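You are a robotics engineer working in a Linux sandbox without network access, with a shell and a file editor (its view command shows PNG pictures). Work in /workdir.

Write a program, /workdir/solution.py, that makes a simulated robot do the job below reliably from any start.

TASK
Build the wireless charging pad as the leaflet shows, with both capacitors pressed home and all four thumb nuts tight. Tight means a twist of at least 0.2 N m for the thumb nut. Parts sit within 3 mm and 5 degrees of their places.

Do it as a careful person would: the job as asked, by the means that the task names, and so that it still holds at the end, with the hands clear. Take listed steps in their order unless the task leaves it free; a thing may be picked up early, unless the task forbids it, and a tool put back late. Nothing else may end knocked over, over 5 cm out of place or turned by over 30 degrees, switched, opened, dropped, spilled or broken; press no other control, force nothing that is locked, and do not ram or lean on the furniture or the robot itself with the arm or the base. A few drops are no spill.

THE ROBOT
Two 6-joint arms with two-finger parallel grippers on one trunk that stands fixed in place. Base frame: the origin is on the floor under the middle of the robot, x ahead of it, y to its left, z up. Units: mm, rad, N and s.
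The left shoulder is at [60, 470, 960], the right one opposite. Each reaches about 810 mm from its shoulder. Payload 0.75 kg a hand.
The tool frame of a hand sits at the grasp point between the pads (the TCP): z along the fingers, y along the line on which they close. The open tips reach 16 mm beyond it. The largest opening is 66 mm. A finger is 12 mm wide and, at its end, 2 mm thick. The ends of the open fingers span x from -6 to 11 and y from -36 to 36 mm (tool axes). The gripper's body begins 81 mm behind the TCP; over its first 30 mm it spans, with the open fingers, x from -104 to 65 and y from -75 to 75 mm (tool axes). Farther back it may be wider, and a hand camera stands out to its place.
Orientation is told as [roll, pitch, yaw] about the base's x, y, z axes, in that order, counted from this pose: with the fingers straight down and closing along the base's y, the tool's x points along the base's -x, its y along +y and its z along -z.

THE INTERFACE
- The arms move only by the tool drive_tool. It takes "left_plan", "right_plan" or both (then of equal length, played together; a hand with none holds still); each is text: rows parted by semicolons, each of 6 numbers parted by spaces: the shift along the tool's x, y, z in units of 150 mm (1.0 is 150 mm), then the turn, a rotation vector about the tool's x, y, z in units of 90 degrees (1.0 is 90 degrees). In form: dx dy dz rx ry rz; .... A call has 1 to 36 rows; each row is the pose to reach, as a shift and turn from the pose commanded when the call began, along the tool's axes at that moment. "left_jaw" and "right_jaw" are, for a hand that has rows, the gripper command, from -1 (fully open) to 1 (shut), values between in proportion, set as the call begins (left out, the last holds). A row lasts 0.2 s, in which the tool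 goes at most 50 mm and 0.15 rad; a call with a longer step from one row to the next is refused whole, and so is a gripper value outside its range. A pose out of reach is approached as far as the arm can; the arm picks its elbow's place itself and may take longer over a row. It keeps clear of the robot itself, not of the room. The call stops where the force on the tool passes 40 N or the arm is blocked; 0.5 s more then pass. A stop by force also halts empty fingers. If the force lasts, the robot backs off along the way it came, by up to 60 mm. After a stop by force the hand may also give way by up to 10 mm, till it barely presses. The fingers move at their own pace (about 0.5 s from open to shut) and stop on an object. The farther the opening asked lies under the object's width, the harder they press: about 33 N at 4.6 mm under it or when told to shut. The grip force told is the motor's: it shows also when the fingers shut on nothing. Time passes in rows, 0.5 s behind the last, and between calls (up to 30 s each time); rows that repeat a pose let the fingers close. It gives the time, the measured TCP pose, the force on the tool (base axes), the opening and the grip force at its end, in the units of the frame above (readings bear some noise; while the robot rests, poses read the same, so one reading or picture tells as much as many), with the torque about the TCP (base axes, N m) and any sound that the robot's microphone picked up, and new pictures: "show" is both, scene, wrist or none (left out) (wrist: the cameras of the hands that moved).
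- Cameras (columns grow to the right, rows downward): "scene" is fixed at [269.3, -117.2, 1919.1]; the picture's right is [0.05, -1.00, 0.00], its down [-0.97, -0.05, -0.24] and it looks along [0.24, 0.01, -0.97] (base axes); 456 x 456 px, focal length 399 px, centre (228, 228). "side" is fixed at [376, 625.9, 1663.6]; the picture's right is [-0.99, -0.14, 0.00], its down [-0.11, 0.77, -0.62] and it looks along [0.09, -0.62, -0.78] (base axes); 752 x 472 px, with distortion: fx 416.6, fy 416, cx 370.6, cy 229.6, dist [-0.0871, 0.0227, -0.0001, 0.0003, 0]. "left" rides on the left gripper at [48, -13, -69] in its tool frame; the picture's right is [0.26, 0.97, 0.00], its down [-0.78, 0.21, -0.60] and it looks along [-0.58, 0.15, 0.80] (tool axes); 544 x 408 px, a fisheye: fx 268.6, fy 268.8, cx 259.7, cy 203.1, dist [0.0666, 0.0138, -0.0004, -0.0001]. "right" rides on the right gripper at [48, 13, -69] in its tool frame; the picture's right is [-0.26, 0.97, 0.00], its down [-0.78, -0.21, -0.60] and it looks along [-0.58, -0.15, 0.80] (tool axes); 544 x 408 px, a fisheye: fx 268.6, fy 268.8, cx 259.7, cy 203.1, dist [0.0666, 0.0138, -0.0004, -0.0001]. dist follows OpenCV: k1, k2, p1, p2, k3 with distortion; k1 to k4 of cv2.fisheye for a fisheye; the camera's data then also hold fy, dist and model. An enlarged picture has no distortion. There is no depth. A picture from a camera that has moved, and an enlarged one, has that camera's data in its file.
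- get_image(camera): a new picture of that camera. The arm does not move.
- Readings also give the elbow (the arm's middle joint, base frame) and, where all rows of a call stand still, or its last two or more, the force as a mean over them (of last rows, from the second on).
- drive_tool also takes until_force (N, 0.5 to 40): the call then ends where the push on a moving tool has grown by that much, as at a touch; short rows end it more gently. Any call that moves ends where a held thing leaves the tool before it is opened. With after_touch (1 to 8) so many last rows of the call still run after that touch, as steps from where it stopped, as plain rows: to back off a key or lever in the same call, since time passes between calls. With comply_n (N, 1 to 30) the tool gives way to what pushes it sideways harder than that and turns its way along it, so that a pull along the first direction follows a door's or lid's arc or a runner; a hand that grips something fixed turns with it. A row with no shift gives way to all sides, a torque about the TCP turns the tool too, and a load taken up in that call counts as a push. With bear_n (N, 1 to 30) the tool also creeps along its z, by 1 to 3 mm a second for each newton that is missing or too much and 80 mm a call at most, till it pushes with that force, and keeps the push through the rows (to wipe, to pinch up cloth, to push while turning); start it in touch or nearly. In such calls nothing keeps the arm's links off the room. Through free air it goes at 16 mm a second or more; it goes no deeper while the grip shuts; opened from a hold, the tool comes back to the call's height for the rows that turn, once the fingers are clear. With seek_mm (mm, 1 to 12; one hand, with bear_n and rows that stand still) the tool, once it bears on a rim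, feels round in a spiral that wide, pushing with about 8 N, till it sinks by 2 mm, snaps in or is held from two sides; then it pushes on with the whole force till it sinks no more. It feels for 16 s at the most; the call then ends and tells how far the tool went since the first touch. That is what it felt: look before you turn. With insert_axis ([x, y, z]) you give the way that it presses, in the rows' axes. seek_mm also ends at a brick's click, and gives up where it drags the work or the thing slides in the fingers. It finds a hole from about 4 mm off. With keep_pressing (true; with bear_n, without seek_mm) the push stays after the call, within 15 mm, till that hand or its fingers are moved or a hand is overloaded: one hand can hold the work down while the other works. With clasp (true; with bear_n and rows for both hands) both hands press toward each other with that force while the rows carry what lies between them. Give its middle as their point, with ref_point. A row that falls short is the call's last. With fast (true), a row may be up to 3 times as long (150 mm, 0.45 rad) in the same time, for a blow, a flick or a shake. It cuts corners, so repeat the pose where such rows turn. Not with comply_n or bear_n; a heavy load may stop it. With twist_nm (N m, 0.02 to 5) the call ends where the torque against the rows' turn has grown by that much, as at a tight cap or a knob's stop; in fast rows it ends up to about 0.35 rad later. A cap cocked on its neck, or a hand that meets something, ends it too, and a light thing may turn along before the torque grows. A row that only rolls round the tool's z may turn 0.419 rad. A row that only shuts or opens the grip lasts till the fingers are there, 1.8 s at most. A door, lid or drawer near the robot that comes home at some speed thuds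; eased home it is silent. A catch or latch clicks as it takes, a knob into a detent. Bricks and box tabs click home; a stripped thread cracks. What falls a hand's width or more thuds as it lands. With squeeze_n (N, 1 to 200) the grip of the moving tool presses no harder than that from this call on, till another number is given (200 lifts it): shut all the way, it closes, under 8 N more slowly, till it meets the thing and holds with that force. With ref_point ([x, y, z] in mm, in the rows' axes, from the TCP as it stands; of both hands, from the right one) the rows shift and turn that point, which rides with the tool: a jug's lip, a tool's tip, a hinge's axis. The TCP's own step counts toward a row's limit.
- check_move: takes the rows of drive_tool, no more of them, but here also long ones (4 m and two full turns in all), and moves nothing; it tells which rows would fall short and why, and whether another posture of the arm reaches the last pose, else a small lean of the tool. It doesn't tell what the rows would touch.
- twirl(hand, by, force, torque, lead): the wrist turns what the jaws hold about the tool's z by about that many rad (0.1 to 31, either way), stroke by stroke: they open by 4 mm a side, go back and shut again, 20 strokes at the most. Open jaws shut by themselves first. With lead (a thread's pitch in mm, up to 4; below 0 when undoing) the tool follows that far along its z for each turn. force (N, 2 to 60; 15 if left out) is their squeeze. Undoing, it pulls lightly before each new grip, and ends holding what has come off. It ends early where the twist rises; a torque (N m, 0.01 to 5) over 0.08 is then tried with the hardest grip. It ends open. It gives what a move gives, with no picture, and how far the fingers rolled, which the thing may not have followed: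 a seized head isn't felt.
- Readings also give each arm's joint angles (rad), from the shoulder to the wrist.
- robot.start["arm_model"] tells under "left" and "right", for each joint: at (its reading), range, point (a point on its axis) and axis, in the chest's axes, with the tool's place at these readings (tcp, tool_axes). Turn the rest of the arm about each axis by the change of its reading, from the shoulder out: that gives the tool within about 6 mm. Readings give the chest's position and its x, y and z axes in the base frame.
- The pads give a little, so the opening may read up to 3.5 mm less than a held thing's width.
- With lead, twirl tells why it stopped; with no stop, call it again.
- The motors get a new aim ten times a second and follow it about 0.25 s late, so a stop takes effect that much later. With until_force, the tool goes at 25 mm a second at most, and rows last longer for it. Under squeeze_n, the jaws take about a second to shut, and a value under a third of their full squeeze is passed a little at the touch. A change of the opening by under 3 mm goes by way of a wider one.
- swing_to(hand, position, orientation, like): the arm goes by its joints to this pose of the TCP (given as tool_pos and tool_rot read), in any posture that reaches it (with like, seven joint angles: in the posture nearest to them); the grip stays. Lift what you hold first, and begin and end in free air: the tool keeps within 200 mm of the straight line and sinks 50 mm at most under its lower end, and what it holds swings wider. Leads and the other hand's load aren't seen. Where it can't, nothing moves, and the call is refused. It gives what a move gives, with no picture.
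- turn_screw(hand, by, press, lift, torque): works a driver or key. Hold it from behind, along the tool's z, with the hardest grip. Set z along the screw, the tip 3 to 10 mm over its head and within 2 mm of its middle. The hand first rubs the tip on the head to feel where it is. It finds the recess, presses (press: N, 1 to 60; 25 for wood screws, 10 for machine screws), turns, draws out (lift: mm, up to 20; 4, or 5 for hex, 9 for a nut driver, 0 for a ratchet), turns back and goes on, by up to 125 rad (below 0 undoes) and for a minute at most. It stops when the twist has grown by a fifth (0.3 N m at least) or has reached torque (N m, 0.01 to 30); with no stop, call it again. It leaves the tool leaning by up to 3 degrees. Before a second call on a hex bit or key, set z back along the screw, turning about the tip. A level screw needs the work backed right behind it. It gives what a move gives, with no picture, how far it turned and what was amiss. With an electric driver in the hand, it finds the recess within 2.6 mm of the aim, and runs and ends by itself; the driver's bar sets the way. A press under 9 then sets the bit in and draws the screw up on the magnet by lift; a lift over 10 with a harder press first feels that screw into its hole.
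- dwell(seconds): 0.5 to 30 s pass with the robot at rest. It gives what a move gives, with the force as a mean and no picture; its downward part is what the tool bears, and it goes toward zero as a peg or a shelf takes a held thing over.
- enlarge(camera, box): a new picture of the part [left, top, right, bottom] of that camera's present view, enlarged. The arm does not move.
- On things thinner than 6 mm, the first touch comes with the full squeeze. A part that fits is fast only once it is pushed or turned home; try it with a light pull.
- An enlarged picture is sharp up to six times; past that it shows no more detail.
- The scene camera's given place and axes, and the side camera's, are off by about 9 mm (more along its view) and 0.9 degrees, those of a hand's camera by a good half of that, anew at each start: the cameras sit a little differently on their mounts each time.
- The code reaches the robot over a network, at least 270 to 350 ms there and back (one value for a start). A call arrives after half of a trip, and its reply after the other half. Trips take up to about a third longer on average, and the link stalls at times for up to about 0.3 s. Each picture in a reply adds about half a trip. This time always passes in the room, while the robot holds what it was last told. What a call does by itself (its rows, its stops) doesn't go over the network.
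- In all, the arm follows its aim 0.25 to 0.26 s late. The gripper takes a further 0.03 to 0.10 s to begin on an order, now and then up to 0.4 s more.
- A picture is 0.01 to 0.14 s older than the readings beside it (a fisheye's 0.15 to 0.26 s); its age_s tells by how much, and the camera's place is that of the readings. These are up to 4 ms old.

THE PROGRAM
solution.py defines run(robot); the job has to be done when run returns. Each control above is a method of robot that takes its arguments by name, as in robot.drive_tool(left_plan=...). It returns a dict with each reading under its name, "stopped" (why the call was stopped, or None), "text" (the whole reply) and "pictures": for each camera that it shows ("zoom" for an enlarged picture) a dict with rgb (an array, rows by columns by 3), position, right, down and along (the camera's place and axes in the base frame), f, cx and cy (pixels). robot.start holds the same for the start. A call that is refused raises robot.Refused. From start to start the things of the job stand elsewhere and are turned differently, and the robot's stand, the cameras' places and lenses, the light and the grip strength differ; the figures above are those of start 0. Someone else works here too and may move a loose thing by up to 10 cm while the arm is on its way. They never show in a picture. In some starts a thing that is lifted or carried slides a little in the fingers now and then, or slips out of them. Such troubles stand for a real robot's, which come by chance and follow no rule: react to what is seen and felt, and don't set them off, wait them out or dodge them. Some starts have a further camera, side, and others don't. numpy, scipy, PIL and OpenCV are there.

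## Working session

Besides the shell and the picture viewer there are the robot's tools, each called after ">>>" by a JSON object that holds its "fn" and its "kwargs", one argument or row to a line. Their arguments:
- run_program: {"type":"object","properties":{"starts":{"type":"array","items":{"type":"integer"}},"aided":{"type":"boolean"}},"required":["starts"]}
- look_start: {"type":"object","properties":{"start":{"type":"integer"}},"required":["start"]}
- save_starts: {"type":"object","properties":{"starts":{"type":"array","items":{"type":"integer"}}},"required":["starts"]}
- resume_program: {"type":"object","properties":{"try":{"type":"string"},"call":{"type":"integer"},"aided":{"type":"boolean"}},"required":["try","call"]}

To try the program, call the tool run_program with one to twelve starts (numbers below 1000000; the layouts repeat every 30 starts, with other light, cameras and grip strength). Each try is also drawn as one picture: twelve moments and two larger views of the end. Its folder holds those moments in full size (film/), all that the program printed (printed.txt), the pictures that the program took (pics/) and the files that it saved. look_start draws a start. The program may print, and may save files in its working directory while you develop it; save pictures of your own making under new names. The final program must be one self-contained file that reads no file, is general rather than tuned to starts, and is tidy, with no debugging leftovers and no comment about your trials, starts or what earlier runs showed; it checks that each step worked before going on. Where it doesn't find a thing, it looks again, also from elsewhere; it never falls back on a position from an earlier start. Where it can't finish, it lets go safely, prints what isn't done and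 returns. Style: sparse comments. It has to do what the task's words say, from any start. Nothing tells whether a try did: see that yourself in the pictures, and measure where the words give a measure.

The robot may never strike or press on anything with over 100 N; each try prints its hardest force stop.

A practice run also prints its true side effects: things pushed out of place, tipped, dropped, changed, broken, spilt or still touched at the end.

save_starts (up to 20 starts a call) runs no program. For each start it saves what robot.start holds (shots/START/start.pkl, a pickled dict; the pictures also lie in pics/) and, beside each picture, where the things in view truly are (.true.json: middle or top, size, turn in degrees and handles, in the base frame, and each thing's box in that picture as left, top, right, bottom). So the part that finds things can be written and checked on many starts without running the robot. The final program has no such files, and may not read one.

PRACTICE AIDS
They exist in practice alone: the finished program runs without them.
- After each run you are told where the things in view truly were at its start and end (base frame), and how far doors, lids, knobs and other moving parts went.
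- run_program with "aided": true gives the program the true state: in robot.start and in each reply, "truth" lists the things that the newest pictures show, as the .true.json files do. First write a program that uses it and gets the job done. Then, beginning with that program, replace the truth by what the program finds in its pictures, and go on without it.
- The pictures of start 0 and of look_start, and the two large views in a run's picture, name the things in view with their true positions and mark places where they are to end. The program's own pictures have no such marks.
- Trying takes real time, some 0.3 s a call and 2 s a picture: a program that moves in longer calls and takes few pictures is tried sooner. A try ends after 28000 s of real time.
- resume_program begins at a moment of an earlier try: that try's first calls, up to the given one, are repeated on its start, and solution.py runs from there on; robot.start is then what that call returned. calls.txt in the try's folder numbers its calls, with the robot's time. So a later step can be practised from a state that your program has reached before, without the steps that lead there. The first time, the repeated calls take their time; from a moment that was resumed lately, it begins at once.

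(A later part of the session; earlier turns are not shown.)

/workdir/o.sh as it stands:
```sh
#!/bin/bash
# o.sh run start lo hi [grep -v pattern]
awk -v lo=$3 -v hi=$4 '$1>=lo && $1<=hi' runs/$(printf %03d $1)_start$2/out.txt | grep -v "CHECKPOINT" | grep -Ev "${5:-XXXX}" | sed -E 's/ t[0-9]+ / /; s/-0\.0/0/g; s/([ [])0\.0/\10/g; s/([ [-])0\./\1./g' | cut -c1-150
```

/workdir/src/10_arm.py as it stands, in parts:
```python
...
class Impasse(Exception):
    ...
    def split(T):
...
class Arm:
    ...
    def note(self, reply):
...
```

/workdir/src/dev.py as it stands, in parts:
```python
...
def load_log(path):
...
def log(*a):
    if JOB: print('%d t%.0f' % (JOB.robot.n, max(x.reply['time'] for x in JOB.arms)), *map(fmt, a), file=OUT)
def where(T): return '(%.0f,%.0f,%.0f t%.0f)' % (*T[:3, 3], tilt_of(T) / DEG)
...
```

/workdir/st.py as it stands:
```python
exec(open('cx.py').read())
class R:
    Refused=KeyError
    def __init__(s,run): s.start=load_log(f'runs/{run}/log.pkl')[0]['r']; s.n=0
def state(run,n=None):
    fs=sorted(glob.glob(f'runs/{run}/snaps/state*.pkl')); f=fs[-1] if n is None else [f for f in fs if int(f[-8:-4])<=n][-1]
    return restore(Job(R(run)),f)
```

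```bash
cd /workdir && ./o.sh 27 83 81 262 'home|base' | grep -v "held" | cut -c1-125 | head -150
```

```text
81 routes ferrite bar [1.0 3.7 4.3 1.0 2.7 4.5]
81 carry ferrite bar l(402,341,746 t0) w15 l12 q1.75 g9 -> l(390,-34,757 t0) w15 l12 q0.76 g9 seat
83 refit ferrite bar .83 139 True [-.1 .8 -.1 0 0 .5] 
86 reached [-.7 1.0 -1.5 0 0 0]
87 shut 13.90 of 15 30.40
87 skew [.1 -1.6] [0 0 0 -1.5 -.3 -.1]
91 lined up [0 0] [-2.3 -.4 7.6 .3 .1 -.2]
92 lined up [0 0] [.2 -2.1 12.4 -.5 -.2 .2]
93 lined up [0 0] [0 1.7 6.9 .3 .4 .1]
94 lined up [0 0] [.2 -2.6 10.5 -.2 -.1 .1]
95 lower .30 [1.0 -2.8 4.6 -.8 -.2 0] [2.5 -3.6 6.8]
97 lined up [0 0] [.3 -1.3 11.8 -.5 -.2 0]
98 lined up [0 0] [2.3 -.2 10.3 -.1 -.2 -.1]
99 lined up [0 0] [.9 -1.6 11.6 -.1 -.4 -.1]
100 lined up [0 0] [0 -1.0 7.5 0 -.2 0]
101 lower .30 [.2 .8 .4 -.2 -.2 -.1] [.2 -1.2 1.5]
102 lower -1.70 [.2 .9 -.1 -.2 -.1 -.1] [-6.5 6.2 3.6]
103 in [.2 -.1 .3 -.1 -.2 0]
107 inspect ferrite bar .81 331 [-.2 .1 -.3 0 -1.1 -.1]
107 routes ferrite bar [3.7 4.3 1.0 2.7 4.5]
107 carry ferrite bar l(405,161,751 t0) w15 l12 q1.37 g9 -> l(349,-58,757 t0) w15 l12 q0.77 g9 seat
108 refit ferrite bar .87 139 True [.4 .3 .1 0 0 .4] 
112 reached [-.8 .8 -.2 -.2 .1 0]
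113 shut 13.90 of 15 30.90
113 skew [.9 1.4] [0 .2 .9 1.1 -.8 .1]
116 lined up [0 0] [.6 -.3 9.1 0 .1 .4]
117 lower .30 [1.0 -.1 4.1 -.4 -.1 .2] [-1.8 -.2 7.1]
119 lined up [-.3 0] [.6 -1.0 11.4 -.1 -.1 -.1]
120 lined up [-.3 0] [.8 -2.3 9.4 -.2 -.2 -.1]
121 lined up [-.3 0] [.9 .2 10.7 -.3 -.1 0]
122 lower .30 [-.1 1.2 -.2 -.2 0 -.1] [-6.4 9.2 6.7]
123 lower -1.70 [.1 1.0 -.2 -.2 0 -.1] [-4.5 7.8 6.4]
124 in [.7 .1 0 -.2 -.1 0]
128 inspect ferrite bar .84 319 [-.1 .5 -.1 -.5 .6 0]
128 routes ferrite bar [3.7 4.3 2.7 4.5]
128 carry ferrite bar r(403,83,751 t0) w15 l30 q0.71 g9 -> r(431,-104,757 t0) w15 l30 q1.19 g9 seat
130 refit ferrite bar .84 231 True [0 .6 .1 0 -.1 .2] 
135 reached [-.1 .8 0 .2 -.2 .3]
136 shut 13.90 of 15 31.10
136 skew [-.6 1.5] [.7 .2 -.4 -.6 1.3 0]
139 lined up [-.3 .3] [0 1.7 10.2 .3 0 0]
140 lined up [-.3 .3] [-.9 .4 8.6 -.1 .1 0]
141 lined up [-.3 .3] [.6 -.2 9.3 -.1 0 -.1]
142 lower .30 [.9 1.1 4.1 -.3 -.2 .1] [-6.2 -9.5 7.3]
144 lined up [-.6 .3] [.6 -.2 8.6 0 .1 -.1]
145 lower .30 [.7 .5 4.3 .2 -.1 0] [-3.4 -5.5 5.1]
147 lined up [-.9 .6] [-.7 .2 8.5 0 -.1 -.1]
148 lower .30 [.1 2.3 4.9 .1 -.6 .1] [-2.8 -5.5 7.1]
150 lined up [-.6 .3] [.4 .8 7.6 .3 0 0]
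151 lined up [-.6 .3] [.4 1.2 10.2 .1 -.3 .2]
152 lined up [-.6 .3] [1.0 -1.1 9.7 0 0 0]
153 lined up [-.6 .3] [-.1 .4 8.2 .2 0 .1]
154 lower .30 [.8 1.5 4.5 0 -.4 .4] [-3.9 -7.2 6.2]
156 lined up [-.6 -.6] [-.1 -.2 9.1 -.3 -.1 0]
157 lower .30 [.7 -.5 .9 -.4 -.3 .3] [-2.9 -6.5 2.3]
158 lower -1.70 [.8 -.1 .1 -.2 -.3 .2] [-4.7 -6.8 3.1]
159 in [.7 -.1 0 -.2 -.3 .2]
163 inspect ferrite bar .84 361 [-.1 .4 -.2 .7 -.4 0]
163 routes ferrite bar [3.7 4.3 4.5]
163 carry ferrite bar l(379,209,751 t0) w15 l36 q1.61 g9 -> l(391,-129,757 t0) w15 l36 q0.65 g9 seat
165 refit ferrite bar .85 140 True [.3 .4 0 0 0 -.5] 
167 reached [.1 0 .9 -.2 .1 .2]
168 shut 13.90 of 15 31.00
172 lined up [0 0] [1.5 -3.5 15.7 -.7 -.5 .1]
173 lined up [0 0] [-.5 -3.0 11.9 -.4 -.3 -.1]
174 lined up [0 0] [.5 -2.7 13.0 -.3 -.2 .1]
175 lined up [0 0] [.6 -1.9 9.8 -1.9 -.3 .5]
176 lower .30 [1.6 -1.5 4.2 -2.3 -.4 .4] [-5.5 7.0 3.6]
178 lined up [0 0] [.5 -1.2 11.1 -.2 -.2 -.1]
179 lined up [0 0] [2.7 -3.3 15.0 -.8 -.5 -.1]
180 lined up [0 0] [2.8 -1.4 13.8 -.8 -.3 .2]
181 lined up [0 0] [3.0 -1.8 13.6 -.6 -.3 .1]
182 lower .30 [3.8 -2.1 4.5 -1.1 -.4 0] [-4.8 6.7 3.7]
184 lined up [0 0] [1.0 -2.4 13.2 -.7 -.4 .1]
185 lined up [0 0] [1.3 -.9 10.4 -.1 -.1 0]
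186 lined up [0 0] [.7 -2.1 12.2 -.2 -.4 .1]
187 lined up [0 0] [-.9 -3.5 11.9 -.2 -.3 -.2]
188 lower .30 [1.0 -4.3 6.6 -1.0 -.7 -.2] [.9 -1.1 1.4]
190 lined up [0 0] [2.0 -2.4 14.9 -.7 -.6 0]
191 lined up [0 0] [2.1 -1.0 14.1 -.6 -.3 .1]
192 lined up [0 0] [1.0 -2.3 11.3 -.5 -.4 -.2]
193 lined up [0 0] [2.8 -3.6 17.0 -.8 -.6 -.1]
194 lower .30 [3.3 -4.3 4.8 -1.4 -.5 .1] [-6.5 7.6 5.3]
196 lined up [0 0] [3.1 -4.4 16.5 -1.1 -.6 -.2]
197 lined up [0 0] [2.2 -5.2 16.7 -1.1 -.6 0]
198 lined up [0 0] [2.0 -4.9 17.0 -1.0 -.6 -.1]
199 lined up [0 0] [5.3 -4.6 19.7 -1.4 -1.0 0]
200 lower .30 [5.5 -3.9 4.2 -1.7 -1.0 .1] [-3.0 4.8 4.0]
202 lined up [0 0] [1.8 -3.7 17.0 -1.0 -.7 .1]
203 lined up [0 0] [1.9 -4.6 19.3 -1.3 -.8 .1]
204 lined up [0 0] [1.5 -3.0 11.8 -.1 -.4 .1]
205 lined up [0 0] [2.7 -2.2 14.4 -.7 -.4 .3]
206 lower .30 [3.7 -2.7 4.5 -1.3 -.9 .1] [.4 -.6 1.6]
210 down [.7 -.8 .7 -.6 0 -.2]
213 refit ferrite bar .83 141 True [-.9 .7 .3 0 0 -.4] 
213 routes ferrite bar [4.6 3.9 4.5]
213 carry ferrite bar l(549,336,746 t0) w15 l42 q0.91 g9 -> l(391,-129,757 t0) w15 l42 q0.73 g9 seat
214 refit ferrite bar .81 127 True [.8 .6 -.4 .2 -.1 .3] 
216 reached [.1 .3 .3 0 -.3 -.1]
217 shut 13.90 of 15 31.10
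217 skew [.9 .7] [.3 1.3 .6 .6 -.2 0]
220 lined up [0 .3] [1.7 0 10.3 -.1 0 .1]
221 lined up [0 .3] [.4 -.3 11.0 -.2 0 .1]
222 lower .30 [0 .4 4.0 -.5 .1 .1] [-8.4 14.3 9.0]
224 lined up [-.3 .6] [1.1 -.3 9.6 .1 0 .1]
225 lined up [-.3 .6] [.7 -2.7 13.3 -.3 -.5 -.2]
226 lined up [-.3 .6] [1.4 -.5 9.8 -.1 -.3 -.2]
227 lined up [-.3 .6] [1.4 -1.5 11.4 -.3 -.4 -.1]
228 lower .30 [.2 -1.7 5.0 -.7 -.1 .1] [-7.9 8.0 6.7]
230 lined up [-.3 .6] [1.1 -1.5 9.7 0 -.2 .2]
231 lined up [-.3 .6] [1.6 -.9 10.2 -.4 -.3 -.1]
232 lined up [-.3 .6] [.3 -1.3 11.5 -.2 -.2 .2]
233 lined up [-.3 .6] [.3 -1.2 11.6 -.2 -.2 .1]
234 lower .30 [.1 .2 4.2 -.6 -.2 0] [-8.1 11.1 7.7]
236 lined up [-.3 .9] [1.0 -.6 9.5 -.3 -.4 .1]
237 lined up [-.3 .9] [.4 -1.4 12.2 -.3 -.3 .1]
238 lined up [-.3 .9] [.4 .5 8.1 -.1 -.2 -.2]
239 lower .30 [.5 .7 4.3 -.3 -.2 -.3] [-8.7 8.9 4.3]
241 lined up [-.6 .6] [.6 -.8 8.3 .1 .1 -.2]
242 lined up [-.6 .6] [.1 -.3 10.4 0 -.1 0]
243 lower .30 [.3 0 4.6 -.2 -.1 0] [-10.7 16.3 9.0]
245 lined up [-.3 .9] [.3 -1.4 8.8 0 -.1 0]
246 lined up [-.3 .9] [1.2 -.8 11.1 -.4 -.3 -.1]
247 lined up [-.3 .9] [1.2 -1.5 11.3 -.4 -.2 -.3]
248 lined up [-.3 .9] [.4 -1.7 9.7 0 -.1 .1]
249 lower .30 [.2 -1.1 4.8 -.4 -.3 .1] [-6.2 8.1 4.1]
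253 down [-.8 0 .3 -.4 -.3 0]
256 refit ferrite bar .96 111 True [-.4 -.5 .3 0 0 -.1] 
256 routes ferrite bar [4.6 4.3 4.4]
256 carry ferrite bar l(408,142,751 t0) w50 l8 q1.45 g8 -> l(307,64,746 t0) w50 l8 q1.43 g8 stop
257 refit ferrite bar .93 204 True [-.5 -.1 -.4 0 0 -.1] 
260 reached [.3 1.4 .5 0 -.1 0]
261 shut 48.80 of 50 31.20
261 skew [1.0 .4] [-.4 .4 .9 .3 .2 0]
```

```bash
cd /workdir && ./o.sh 27 83 169 206 'base' | grep "home\|held" | cut -c1-125 | head -70; ./o.sh 27 83 219 250 'base' | grep "home" | cut -c1-125 | head -30
```

```text
171 held .81/0.81 127 px .4  [-.1 0 0 -.1 -.8 .2] w 13.9
172 home l -1 [1.8 -3.6 6.8 -.7 -.4 .1] bias [.1 -1.5 3.3 -.8 .1 2.5] q2 .51
172 held .82/0.71 126 px 1.1  [0 -.1 -.5 -.5 -1.9 .4] w 13.9
173 home l -1 [-.8 -3.1 3.3 -.4 -.3 -.1] bias [1.5 -1.7 5.4 -1.7 -.1 3.8] q2 .52
173 held .79/0.75 126 px .7  [0 0 -.2 -.3 -.7 .2] w 13.9
174 home l -1 [.5 -2.7 4.0 -.3 -.2 .1] bias [2.3 -2.4 7.5 -3.4 -1.9 5.9] q2 .51
174 held .79/0.75 127 px .7  [0 0 -.3 -.1 -1.0 .2] w 13.9
175 home l -1 [1.0 -2.4 1.6 -.3 -.2 -.1] bias [2.5 -4.5 9.6 -4.0 -3.9 6.5] q2 .51
175 held .80/0.64 128 px 1.1 NEW [-.3 .3 .2 .4 1.6 -.5] w 13.9
177 held .85/0.80 125 px .4  [0 0 .2 .1 .4 -.1] w 13.9
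178 home l -1 [.5 -1.3 2.1 -.2 -.3 -.2] bias [2.9 -4.8 10.0 -4.8 -4.5 6.0] q2 .45
178 held .81/0.77 123 px .5  [0 .1 .4 0 -.4 -.1] w 13.9
179 home l -1 [2.8 -3.3 6.3 -.8 -.5 -.1] bias [2.4 -5.9 10.0 -4.4 -6.1 5.4] q2 .44
179 held .84/0.82 126 px .3  [-.1 0 .1 .1 1.0 -.1] w 13.9
180 home l -1 [3.0 -1.3 5.0 -.8 -.3 .1] bias [1.1 -4.0 10.0 -2.3 -4.0 3.3] q2 .46
180 held .80/0.74 122 px .7  [-.1 0 .7 .1 .1 -.1] w 13.9
181 home l -1 [2.9 -1.9 4.8 -.6 -.3 .1] bias [.3 -4.7 10.0 -2.1 -5.2 3.9] q2 .44
181 held .80/0.77 123 px .3  [-.1 0 .3 .1 .1 -.1] w 13.9
183 held .87/0.83 123 px .4  [.1 .1 .1 0 -.8 0] w 13.9
184 home l -1 [.9 -2.6 4.6 -.7 -.4 .1] bias [.6 -3.3 10.0 -1.2 -3.1 3.6] q2 .45
184 held .82/0.81 126 px .2  [0 0 .1 0 .2 0] w 13.9
185 home l -1 [1.0 -.9 1.4 -.1 -.1 0] bias [.5 -4.8 10.0 -2.0 -5.0 4.4] q2 .44
185 held .74/0.64 128 px .9  [-.1 -.2 -.3 .3 1.8 -.4] w 13.9
186 home l -1 [.7 -2.1 3.4 -.2 -.4 0] bias [1.3 -5.0 10.0 -4.1 -5.5 6.5] q2 .45
186 held .80/0.79 126 px .1  [0 0 0 .1 0 -.1] w 13.9
187 home l -1 [-.6 -3.4 3.2 -.2 -.3 -.2] bias [2.7 -7.1 10.0 -6.0 -7.6 8.6] q2 .43
187 held .79/0.79 127 px .1  [0 0 -.1 .1 .1 -.1] w 13.9
189 held .83/0.81 125 px .3  [0 0 .2 .1 .4 -.1] w 13.9
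190 home l -1 [2.2 -2.6 5.9 -.7 -.5 0] bias [2.6 -6.1 10.0 -6.2 -6.8 8.6] q2 .45
190 held .74/0.73 126 px .3  [-.1 0 .1 .1 .6 -.1] w 13.9
191 home l -1 [2.2 -1.3 5.4 -.6 -.3 .2] bias [1.9 -4.0 10.0 -5.2 -5.9 8.2] q2 .46
191 held .81/0.78 124 px .6  [-.1 0 .4 .1 1.2 0] w 13.9
192 home l -1 [.9 -2.3 2.3 -.4 -.4 -.2] bias [2.2 -5.3 10.0 -5.1 -5.9 7.2] q2 .44
192 held .80/0.77 125 px .5  [-.1 0 .1 0 1.4 0] w 13.9
193 home l -1 [2.9 -3.3 8.1 -.8 -.6 0] bias [2.0 -5.1 10.0 -5.9 -7.7 7.6] q2 .43
193 held .80/0.79 126 px .1  [-.1 0 .1 0 0 -.1] w 13.9
195 held .81/0.78 130 px .6  [.1 -.1 -.5 .2 1.1 -.2] w 13.9
196 home l -1 [3.1 -4.4 7.6 -1.0 -.6 -.2] bias [1.5 -7.2 10.0 -4.7 -9.8 6.1] q2 .43
196 held .78/0.78 127 px .3  [-.1 0 -.1 0 .3 -.1] w 13.9
197 home l -1 [2.2 -5.3 8.0 -1.2 -.6 0] bias [1.9 -8.1 10.0 -3.7 -9.8 6.3] q2 .43
197 held .74/0.74 126 px .2  [.1 0 -.2 0 -.2 -.1] w 13.9
198 home l -1 [2.2 -4.8 8.3 -.9 -.6 -.1] bias [2.3 -9.2 10.0 -4.0 -10.0 6.8] q2 .43
198 held .77/0.74 130 px .8  [.3 0 -.7 0 -1.5 0] w 13.9
199 home l -1 [5.5 -4.9 11.0 -1.4 -1.2 0] bias [1.5 -8.8 10.0 -4.3 -8.9 5.1] q2 .43
199 held .79/0.79 127 px .2  [0 0 -.1 .1 .4 0] w 13.9
201 held .84/0.84 125 px .3  [0 0 .1 .1 .8 -.1] w 13.9
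202 home l -1 [2.1 -3.8 8.2 -1.0 -.7 .1] bias [1.7 -6.7 10.0 -3.7 -6.8 4.8] q2 .45
202 held .81/0.81 125 px .2  [0 0 -.1 0 -.3 0] w 13.9
203 home l -1 [2.0 -4.8 10.7 -1.3 -.8 .1] bias [2.4 -4.6 10.0 -3.0 -4.7 4.4] q2 .45
203 held .84/0.83 128 px .2  [0 0 -.1 .1 .5 0] w 13.9
204 home l -1 [1.7 -2.9 3.4 -.2 -.4 .1] bias [2.9 -6.7 10.0 -5.1 -6.8 6.5] q2 .42
204 held .77/0.75 126 px .4  [-.1 0 .1 .1 1.0 -.1] w 13.9
205 home l -1 [2.5 -2.3 5.5 -.7 -.4 .3] bias [2.6 -5.7 10.0 -5.0 -5.7 7.5] q2 .45
205 held .81/0.77 124 px .2  [0 0 .1 0 -.1 0] w 13.9
220 home l -1 [1.8 0 1.4 -.2 0 .1] bias [1.1 -3.4 10.0 -1.2 -4.8 3.4] q2 .75
221 home l -1 [.4 -.4 2.1 -.2 -.1 .1] bias [1.0 -2.2 9.7 -.6 -4.3 3.5] q2 .75
224 home l -1 [1.4 -.8 1.2 -.1 -.1 .1] bias [.7 -3.0 10.0 -2.0 -5.2 5.5] q2 .75
225 home l -1 [.4 -2.6 3.9 -.2 -.5 -.2] bias [1.7 -2.9 10.0 -4.1 -6.2 7.6] q2 .74
226 home l -1 [1.4 -.7 1.1 -.2 -.2 -.1] bias [1.2 -3.7 10.0 -4.2 -6.9 6.4] q2 .75
227 home l -1 [1.4 -1.4 2.4 -.3 -.4 -.1] bias [1.0 -4.0 10.0 -4.4 -6.9 5.2] q2 .74
230 home l -1 [1.2 -1.5 .9 -.1 -.2 .1] bias [1.3 -5.3 10.0 -6.5 -6.5 7.3] q2 .74
231 home l -1 [1.7 -1.0 1.4 -.4 -.3 -.1] bias [.7 -6.1 10.0 -4.4 -6.0 5.2] q2 .75
232 home l -1 [.3 -1.2 2.8 -.2 -.2 .2] bias [1.2 -4.7 10.0 -5.0 -4.9 6.7] q2 .75
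233 home l -1 [.3 -1.4 2.8 -.2 -.2 .1] bias [1.6 -3.9 10.0 -5.6 -4.6 8.0] q2 .75
236 home l -1 [.9 -.5 .9 -.4 -.4 .1] bias [1.7 -3.0 8.1 -3.5 -2.5 5.9] q2 .76
237 home l -1 [.6 -1.4 3.4 -.3 -.3 .1] bias [2.1 -1.6 8.9 -4.5 -1.8 7.2] q2 .75
238 home l -1 [.2 .4 -.4 -.1 -.3 -.2] bias [1.9 -1.4 7.5 -2.9 -.6 5.1] q2 .76
241 home l -1 [.6 -1.1 -.4 0 .1 -.2] bias [1.7 -3.5 9.6 -4.3 -2.7 6.5] q2 .74
242 home l -1 [0 -.2 1.4 .1 0 0] bias [1.9 -2.8 10.0 -6.4 -3.7 8.6] q2 .75
245 home l -1 [.6 -1.6 .4 -.1 -.1 0] bias [2.2 -4.6 10.0 -7.8 -4.4 10.0] q2 .74
246 home l -1 [1.3 -.6 2.1 -.4 -.3 -.1] bias [1.6 -4.1 10.0 -5.7 -3.8 7.9] q2 .75
247 home l -1 [1.0 -1.4 2.3 -.4 -.2 -.3] bias [1.2 -4.6 10.0 -3.8 -5.0 5.8] q2 .75
248 home l -1 [.5 -1.9 1.0 0 -.1 .1] bias [1.9 -6.3 10.0 -5.9 -6.2 7.9] q2 .74
```

```bash
cd /workdir && ./o.sh 27 83 163 173 | cut -c1-140; cat > w7.py <<'EOF'
exec(open('st.py').read())
job=state('027_start83',163); b=job.bench; arm=job.arms[0]
for p in b.parts: p.__dict__.setdefault('stuck',False)
print(arm.offset*1000, arm.root[:3,3], arm.bias)
L=load_log('runs/027_start83/log.pkl')
for e in L[171:183]:
    arm.note({**e['r'],'pictures':None}); print(e['n'],where(arm.tool),arm.q,np.array(e['r']['left_joint angles']) if 'left_joint angles' in e['r'] else [k for k in e['r'] if 'joint' in k])
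EOF
OMP_NUM_THREADS=1 python3 w7.py
```

```text
163 base .89 644 [.2 -.2 1.0 .3 .1 0]
163 base .82 700 [0 -.2 .5 0 0 -.1]
163 inspect ferrite bar .84 361 [-.1 .4 -.2 .7 -.4 0]
163 routes ferrite bar [3.7 4.3 4.5]
163 carry ferrite bar l(379,209,751 t0) w15 l36 q1.61 g9 -> l(391,-129,757 t0) w15 l36 q0.65 g9 seat
165 refit ferrite bar .85 140 True [.3 .4 0 0 0 -.5] 
166 home l -1 [.6 -.6 -1.5 -.1 0 .1] bias [-.2 -1.8 1.2 -.3 .9 .9] q2 1.62
167 reached [.1 0 .9 -.2 .1 .2]
168 shut 13.90 of 15 31.00
168 held .84/0.44 128 px 3.9 NEW [-1.6 -.1 .1 .2 3.6 -.5] w 13.9
171 held .81/0.81 127 px .4  [-.1 0 0 -.1 -.8 .2] w 13.9
171 base .78 312 [-.4 -.7 .6 -.1 .1 0]
172 home l -1 [1.8 -3.6 6.8 -.7 -.4 .1] bias [.1 -1.5 3.3 -.8 .1 2.5] q2 .51
172 held .82/0.71 126 px 1.1  [0 -.1 -.5 -.5 -1.9 .4] w 13.9
172 base .75 260 [.3 -.1 .5 -.1 .1 0]
172 lined up [0 0] [1.5 -3.5 15.7 -.7 -.5 .1]
173 home l -1 [-.8 -3.1 3.3 -.4 -.3 -.1] bias [1.5 -1.7 5.4 -1.7 -.1 3.8] q2 .52
173 held .79/0.75 126 px .7  [0 0 -.2 -.3 -.7 .2] w 13.9
173 base .77 262 [-.2 0 .7 -.1 .1 0]
173 lined up [0 0] [-.5 -3.0 11.9 -.4 -.3 -.1]
[-15.32   4.64  -5.36  12.41 -29.43  16.48] [-0.2  -2.7   0.75] {1: array([ 0.  , -0.  ,  0.01, -0.  , -0.  ,  0.  ]), -1: array([0., 0., 0., 0., 0., 0.])}
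171 (391,-120,801 t148) [-0.96 -0.28  0.53 -0.41  0.91 -2.38] [0.95 1.09 0.   0.72 0.41 0.91 2.38]
172 (393,-123,784 t147) [-0.96 -0.25  0.52 -0.43  0.87 -2.36] [0.95 1.13 0.   0.72 0.43 0.87 2.36]
173 (390,-122,781 t147) [-0.96 -0.24  0.53 -0.43  0.87 -2.36] [0.96 1.13 0.   0.73 0.43 0.87 2.35]
174 (391,-122,782 t147) [-0.96 -0.24  0.52 -0.42  0.88 -2.36] [0.96 1.13 0.   0.72 0.42 0.87 2.36]
175 (392,-121,779 t147) [-0.95 -0.24  0.52 -0.43  0.88 -2.35] [0.95 1.14 0.   0.72 0.43 0.87 2.35]
176 (393,-122,774 t147) [-0.95 -0.23  0.52 -0.44  0.86 -2.34] [0.95 1.15 0.   0.72 0.44 0.86 2.34]
177 (392,-121,793 t147) [-0.95 -0.26  0.53 -0.42  0.89 -2.36] [0.95 1.11 0.   0.72 0.42 0.89 2.36]
178 (392,-121,780 t149) [-0.96 -0.21  0.46 -0.39  0.93 -2.38] [0.96 1.16 0.   0.66 0.39 0.93 2.38]
179 (394,-123,785 t148) [-0.96 -0.21  0.45 -0.4   0.94 -2.38] [0.95 1.16 0.   0.65 0.4  0.93 2.38]
180 (394,-121,783 t148) [-0.95 -0.22  0.47 -0.4   0.92 -2.38] [0.95 1.15 0.   0.67 0.4  0.92 2.37]
181 (394,-121,783 t149) [-0.95 -0.22  0.45 -0.39  0.93 -2.38] [0.95 1.16 0.   0.65 0.4  0.93 2.38]
182 (395,-123,775 t148) [-0.95 -0.2   0.45 -0.41  0.91 -2.37] [0.95 1.18 0.   0.65 0.41 0.91 2.37]
```

```bash
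cd /workdir && cat > w8.py <<'EOF'
import glob,re,sys,numpy as np
np.set_printoptions(precision=1,suppress=True,linewidth=180)
R=[]
for f in sorted(glob.glob('runs/02[47]_start*/out.txt')):
    for l in open(f):
        if ' home ' in l:
            w=l.split(); v=[float(x) for x in re.findall(r'-?\d+\.\d+',l.split('home')[1])]
            R.append([int(f.split('start')[1].split('/')[0]),w[3]=='l',int(w[4])]+v)
R=np.array(R); print(R.shape)
for side in (1,0):
  for e in (-1,1):
    for lo,hi in ((0,.55),(.55,.65),(.65,.8),(.8,1.),(1.,1.4),(1.4,3)):
        m=(R[:,1]==side)&(R[:,2]==e)&(R[:,15]>lo)&(R[:,15]<=hi)
        if m.sum()>8: print('lr'[1-side],e,lo,m.sum(),'mean',R[m,3:9].mean(0),'sd',R[m,3:6].std(0),'bias',R[m,9:15].mean(0),'sat %.2f'%(abs(R[m,11])>9.5).mean())
for s in np.unique(R[:,0]):
    m=(R[:,0]==s)&(R[:,1]==1)&(R[:,2]==-1)&(R[:,15]<1)
    if m.sum()>5: print(int(s),m.sum(),'mean',R[m,3:6].mean(0),'sd',R[m,3:6].std(0),'bias',R[m,9:15].mean(0),'sat %.2f'%(abs(R[m,11])>9.5).mean())
EOF
python3 w8.py; grep -h "skew" runs/02[47]_start*/out.txt | awk '{gsub(/[\[\]]/,""); a=$5<0?-$5:$5; h[int(a*2)]++} END{for(k=0;k<8;k++) print k/2, h[k]}'; python3 - <<'EOF'
import glob
for f in sorted(glob.glob('/workdir/runs/02[47]_start*/out.txt')):
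    L=open(f).read().split('\n')
    for i,l in enumerate(L):
        if ' carry ' in l: c=l
        if ' shut ' in l and i+2<len(L) and ' held ' in L[i+1] and 'skew' not in L[i+2]: print(f[14:25],c[c.index('carry')+6:][:48],L[i+1][:80])
EOF
```

```text
(2346, 16)
l -1 0 35 mean [ 1.6 -2.5  4.7 -0.5 -0.4  0. ] sd [1.3 1.5 2.8] bias [ 1.4 -3.4  7.4 -2.9 -4.1  4.6] sat 0.60
l -1 0.55 47 mean [ 1.3 -0.8  2.2 -0.1 -0.2  0. ] sd [0.8 0.9 1.5] bias [ 0.9 -1.8  6.6 -3.6 -1.6  4.5] sat 0.32
l -1 0.65 83 mean [ 1.1 -1.   2.5 -0.2 -0.3 -0. ] sd [1.1 1.3 2.5] bias [ 0.8 -1.3  6.8 -2.1 -2.3  3.6] sat 0.39
l -1 0.8 58 mean [ 0.9 -0.8  1.6 -0.2 -0.2  0. ] sd [0.9 1.  1.5] bias [ 0.5 -0.8  6.5 -1.9 -2.   3.2] sat 0.38
l -1 1.0 29 mean [ 0.  -0.2 -0.  -0.1 -0.  -0.1] sd [1.  0.9 1.3] bias [ 0.8  0.1  3.3 -0.4 -0.3  1.1] sat 0.03
l -1 1.4 28 mean [-0.4  0.5 -1.1  0.1  0.2 -0.1] sd [1.1 0.9 0.8] bias [ 0.  -1.7  3.7 -0.8  0.1  0.6] sat 0.00
l 1 0.55 27 mean [ 0.6  0.4  0.7  0.  -0.  -0.1] sd [0.8 0.6 1.5] bias [ 0.1 -0.3  2.1 -1.2 -0.7  1. ] sat 0.07
l 1 0.65 146 mean [ 0.2 -0.4  0.7 -0.1 -0.1  0. ] sd [0.9 1.  1.4] bias [ 0.6  1.2 -0.2 -0.5  1.   1.2] sat 0.01
l 1 0.8 356 mean [ 0.3 -0.4  0.9 -0.1 -0.1  0. ] sd [0.8 0.7 1.2] bias [-0.2 -0.5  2.1 -0.8  0.3  0.1] sat 0.11
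l 1 1.0 290 mean [ 0.1 -0.2  0.2 -0.  -0.  -0. ] sd [0.8 0.7 1.4] bias [ 0.1 -0.1  0.2 -0.2  0.7 -0.5] sat 0.02
l 1 1.4 263 mean [-0.7  0.3 -1.   0.1  0.2 -0. ] sd [0.8 0.8 0.8] bias [ 0.2 -1.  -0.1 -0.2  0.8 -0.1] sat 0.00
r -1 0.65 17 mean [ 0.8  1.3  1.5  0.2 -0.2  0. ] sd [0.9 1.  1.5] bias [-0.4 -0.1  3.5  1.6  0.4 -1.3] sat 0.00
r -1 0.8 19 mean [ 1.1  0.4  1.   0.2 -0.1 -0. ] sd [0.9 0.7 1.3] bias [ 0.6  0.5  2.1  1.   0.6 -0.7] sat 0.00
r -1 1.0 40 mean [-0.2 -0.  -0.1  0.   0.   0. ] sd [1.  0.8 1.4] bias [-0.2  0.4  3.2  0.1  0.4 -0.2] sat 0.00
r -1 1.4 27 mean [ 0.2  0.2 -0.9 -0.   0.1  0. ] sd [1.9 1.1 1.3] bias [ 0.3 -3.6  0.7  2.5 -0.7 -2. ] sat 0.00
r 1 0.55 14 mean [ 0.3  0.4  1.3  0.1 -0.1 -0. ] sd [0.5 0.7 1.3] bias [0.9 0.5 0.7 0.1 1.  0. ] sat 0.00
r 1 0.65 146 mean [-0.6 -0.4 -0.6  0.  -0.   0. ] sd [1.4 1.6 2.9] bias [ 0.2  2.2 -2.4 -1.6  3.3  1.6] sat 0.18
r 1 0.8 335 mean [ 0.3  0.2  0.8  0.1 -0.1 -0. ] sd [0.7 0.7 1. ] bias [ 0.5 -0.5  0.6  0.4  1.  -0. ] sat 0.01
r 1 1.0 169 mean [-0.1  0.  -0.1  0.   0.   0. ] sd [0.9 0.7 1.1] bias [ 0.8 -1.7  1.1  0.4  0.3 -0.4] sat 0.01
r 1 1.4 195 mean [-0.7 -0.4 -1.1 -0.1  0.2 -0. ] sd [0.9 0.8 1. ] bias [ 0.5 -2.3  0.6  0.5  0.3 -0.9] sat 0.00
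43 17 mean [ 0.9 -0.5  1.2] sd [1.2 0.7 1.3] bias [-0.4 -1.2  7.8 -0.4 -0.5  0.7] sat 0.29
47 11 mean [ 2.3 -0.8  3.5] sd [0.7 0.9 1.7] bias [-0.4 -2.1  8.  -2.8 -3.8  5.2] sat 0.55
56 7 mean [ 0.4 -0.1  1.2] sd [0.6 0.8 1.5] bias [-0.   2.3  2.7 -0.7 -0.3  0.7] sat 0.00
58 23 mean [ 1.6 -0.9  2.5] sd [0.9 0.8 1.7] bias [ 0.9 -4.6  8.9 -6.1 -3.5  7.6] sat 0.78
60 13 mean [ 0.6 -1.3  2.2] sd [0.9 1.  1.4] bias [ 1.5  0.8  4.1 -2.5  0.1  2.8] sat 0.08
63 26 mean [ 1.5 -2.   2.9] sd [0.9 1.  1.6] bias [ 1.6 -2.4  8.7 -3.4 -5.1  6.1] sat 0.77
64 9 mean [ 0.6 -0.1  1.4] sd [0.9 1.  2.1] bias [ 0.   2.9  4.3 -0.7 -0.3  2.5] sat 0.00
70 15 mean [0.9 0.  1.2] sd [0.9 0.7 1. ] bias [-1.  -0.1  4.  -3.8 -0.5  2. ] sat 0.13
81 12 mean [ 0.4 -0.6  1.2] sd [0.9 1.2 2. ] bias [1.1 0.5 7.  0.6 0.3 1.1] sat 0.00
83 49 mean [ 1.3 -2.   3.6] sd [1.1 1.4 2.7] bias [ 1.9 -4.3  9.4 -4.  -4.7  6. ] sat 0.78
87 6 mean [ 1.2 -1.8  3.9] sd [1.  1.4 1.4] bias [ 1.  -0.2  3.2 -2.5 -1.3  3.9] sat 0.00
0 250
0.5 137
1 60
1.5 22
2 13
2.5 4
3 2
3.5 
024_start43 thumb nut r(559,-311,752 t0) w25 l22 q1.45 g9 -> 762 t2196 held 0.69/0.32 206 px 5.1 NEW [1.0 0.2 -3.1 -0.9 10.1 -4.5] w 24.2
024_start43 thumb nut r(560,-309,752 t0) w25 l22 q1.44 g9 -> 773 t2226 held 0.75/0.28 205 px 5.6 NEW [0.6 0.2 -3.0 -1.1 8.8 -5.5] w 23.9
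024_start43 thumb nut r(560,-307,752 t0) w25 l22 q1.44 g9 -> 784 t2257 held 0.78/0.34 201 px 4.5 NEW [0.6 0.1 -2.6 -0.8 7.9 -4.0] w 23.9
024_start43 thumb nut r(559,-305,752 t0) w25 l22 q1.44 g9 -> 795 t2287 held 0.89/0.31 198 px 4.9 NEW [1.2 0.0 -3.3 -1.0 7.3 -6.4] w 23.7
024_start43 thumb nut r(559,-304,752 t0) w25 l22 q1.43 g9 -> 806 t2317 held 0.86/0.30 197 px 4.4 NEW [0.9 0.1 -3.1 -0.6 7.0 -4.0] w 23.4
024_start43 thumb nut r(561,-304,753 t0) w25 l22 q1.43 g9 -> 817 t2347 held 0.89/0.31 195 px 4.0 NEW [1.1 0.0 -3.2 -0.6 6.5 -3.7] w 23.4
024_start43 thumb nut r(563,-304,752 t0) w25 l22 q1.41 g9 -> 828 t2376 held 0.87/0.29 198 px 4.2 NEW [1.0 0.0 -3.3 -0.4 6.7 -3.3] w 23.4
024_start43 thumb nut r(565,-301,753 t1) w25 l22 q1.40 g9 -> 839 t2406 held 0.89/0.28 198 px 4.0 NEW [0.9 0.0 -3.0 -0.6 6.2 -3.9] w 23.4
024_start43 thumb nut r(567,-298,753 t1) w25 l22 q1.38 g9 -> 850 t2435 held 0.88/0.36 195 px 3.1 NEW [1.1 0.0 -2.7 -0.4 5.8 -2.9] w 23.4
024_start43 thumb nut r(570,-295,753 t1) w25 l22 q1.40 g9 -> 861 t2465 held 0.77/0.32 202 px 3.3 NEW [1.3 0.2 -3.1 -0.3 5.8 -3.3] w 23.9
024_start43 thumb nut r(572,-291,753 t1) w25 l22 q1.34 g9 -> 872 t2494 held 0.90/0.21 197 px 4.3 NEW [0.7 -0.0 -3.3 -0.2 5.1 -2.2] w 23.4
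024_start44 thumb nut r(347,-375,747 t0) w25 l0 q2.09 g9 ->  370 t1080 held 0.74/0.46 177 px 1.6 NEW [0.3 -0.1 -0.6 0.1 -4.0 0.6] w 23.4
024_start44 thumb nut l(295,-48,747 t0) w25 l7 q0.77 g9 -> l 482 t1436 held 0.00/0.00 0 px 0.0 NEW [-0.0 0.0 0.0 -0.0 -0.0 -0.0] w 23.4
024_start50 thumb nut r(447,-349,747 t0) w25 l0 q1.66 g9 ->  355 t1075 held 0.79/0.53 180 px 1.4 NEW [0.1 -0.2 -0.7 0.1 -3.6 0.6] w 23.7
024_start58 capacitor l(473,402,755 t90) w42 l45 q1.94 g9 -> 346 t1081 held 0.28/0.26 244 px 0.8 NEW [-0.0 -0.1 -0.5 -0.1 0.1 -0.0] w 42.0
027_start60 ferrite bar l(470,132,751 t0) w15 l36 q1.32 g9 - 157 t547 held 0.73/0.46 125 px 1.8 NEW [-0.9 0.2 0.7 -0.7 3.5 0.6] w 14.0
027_start68 ferrite bar l(351,320,751 t0) w15 l18 q1.80 g2 - 196 t634 held 0.82/0.56 113 px 1.5 NEW [0.1 -0.2 -0.5 -0.2 3.3 0.6] w 14.0
027_start83 ferrite bar l(379,209,751 t0) w15 l36 q1.61 g9 - 168 t561 held 0.84/0.44 128 px 3.9 NEW [-1.6 -0.1 0.1 0.2 3.6 -0.5] w 13.9
027_start83 thumb nut r(298,-341,747 t0) w25 l15 q2.00 g9 -> 702 t2208 held 0.83/0.62 169 px 1.5 NEW [0.1 0.2 -1.0 0.0 -4.2 0.2] w 23.8
027_start87 ferrite bar l(401,399,751 t0) w15 l6 q1.86 g9 -> 117 t384 held 0.77/0.52 142 px 2.4 NEW [-0.2 0.2 -0.4 -0.0 -3.8 0.2] w 13.9
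```

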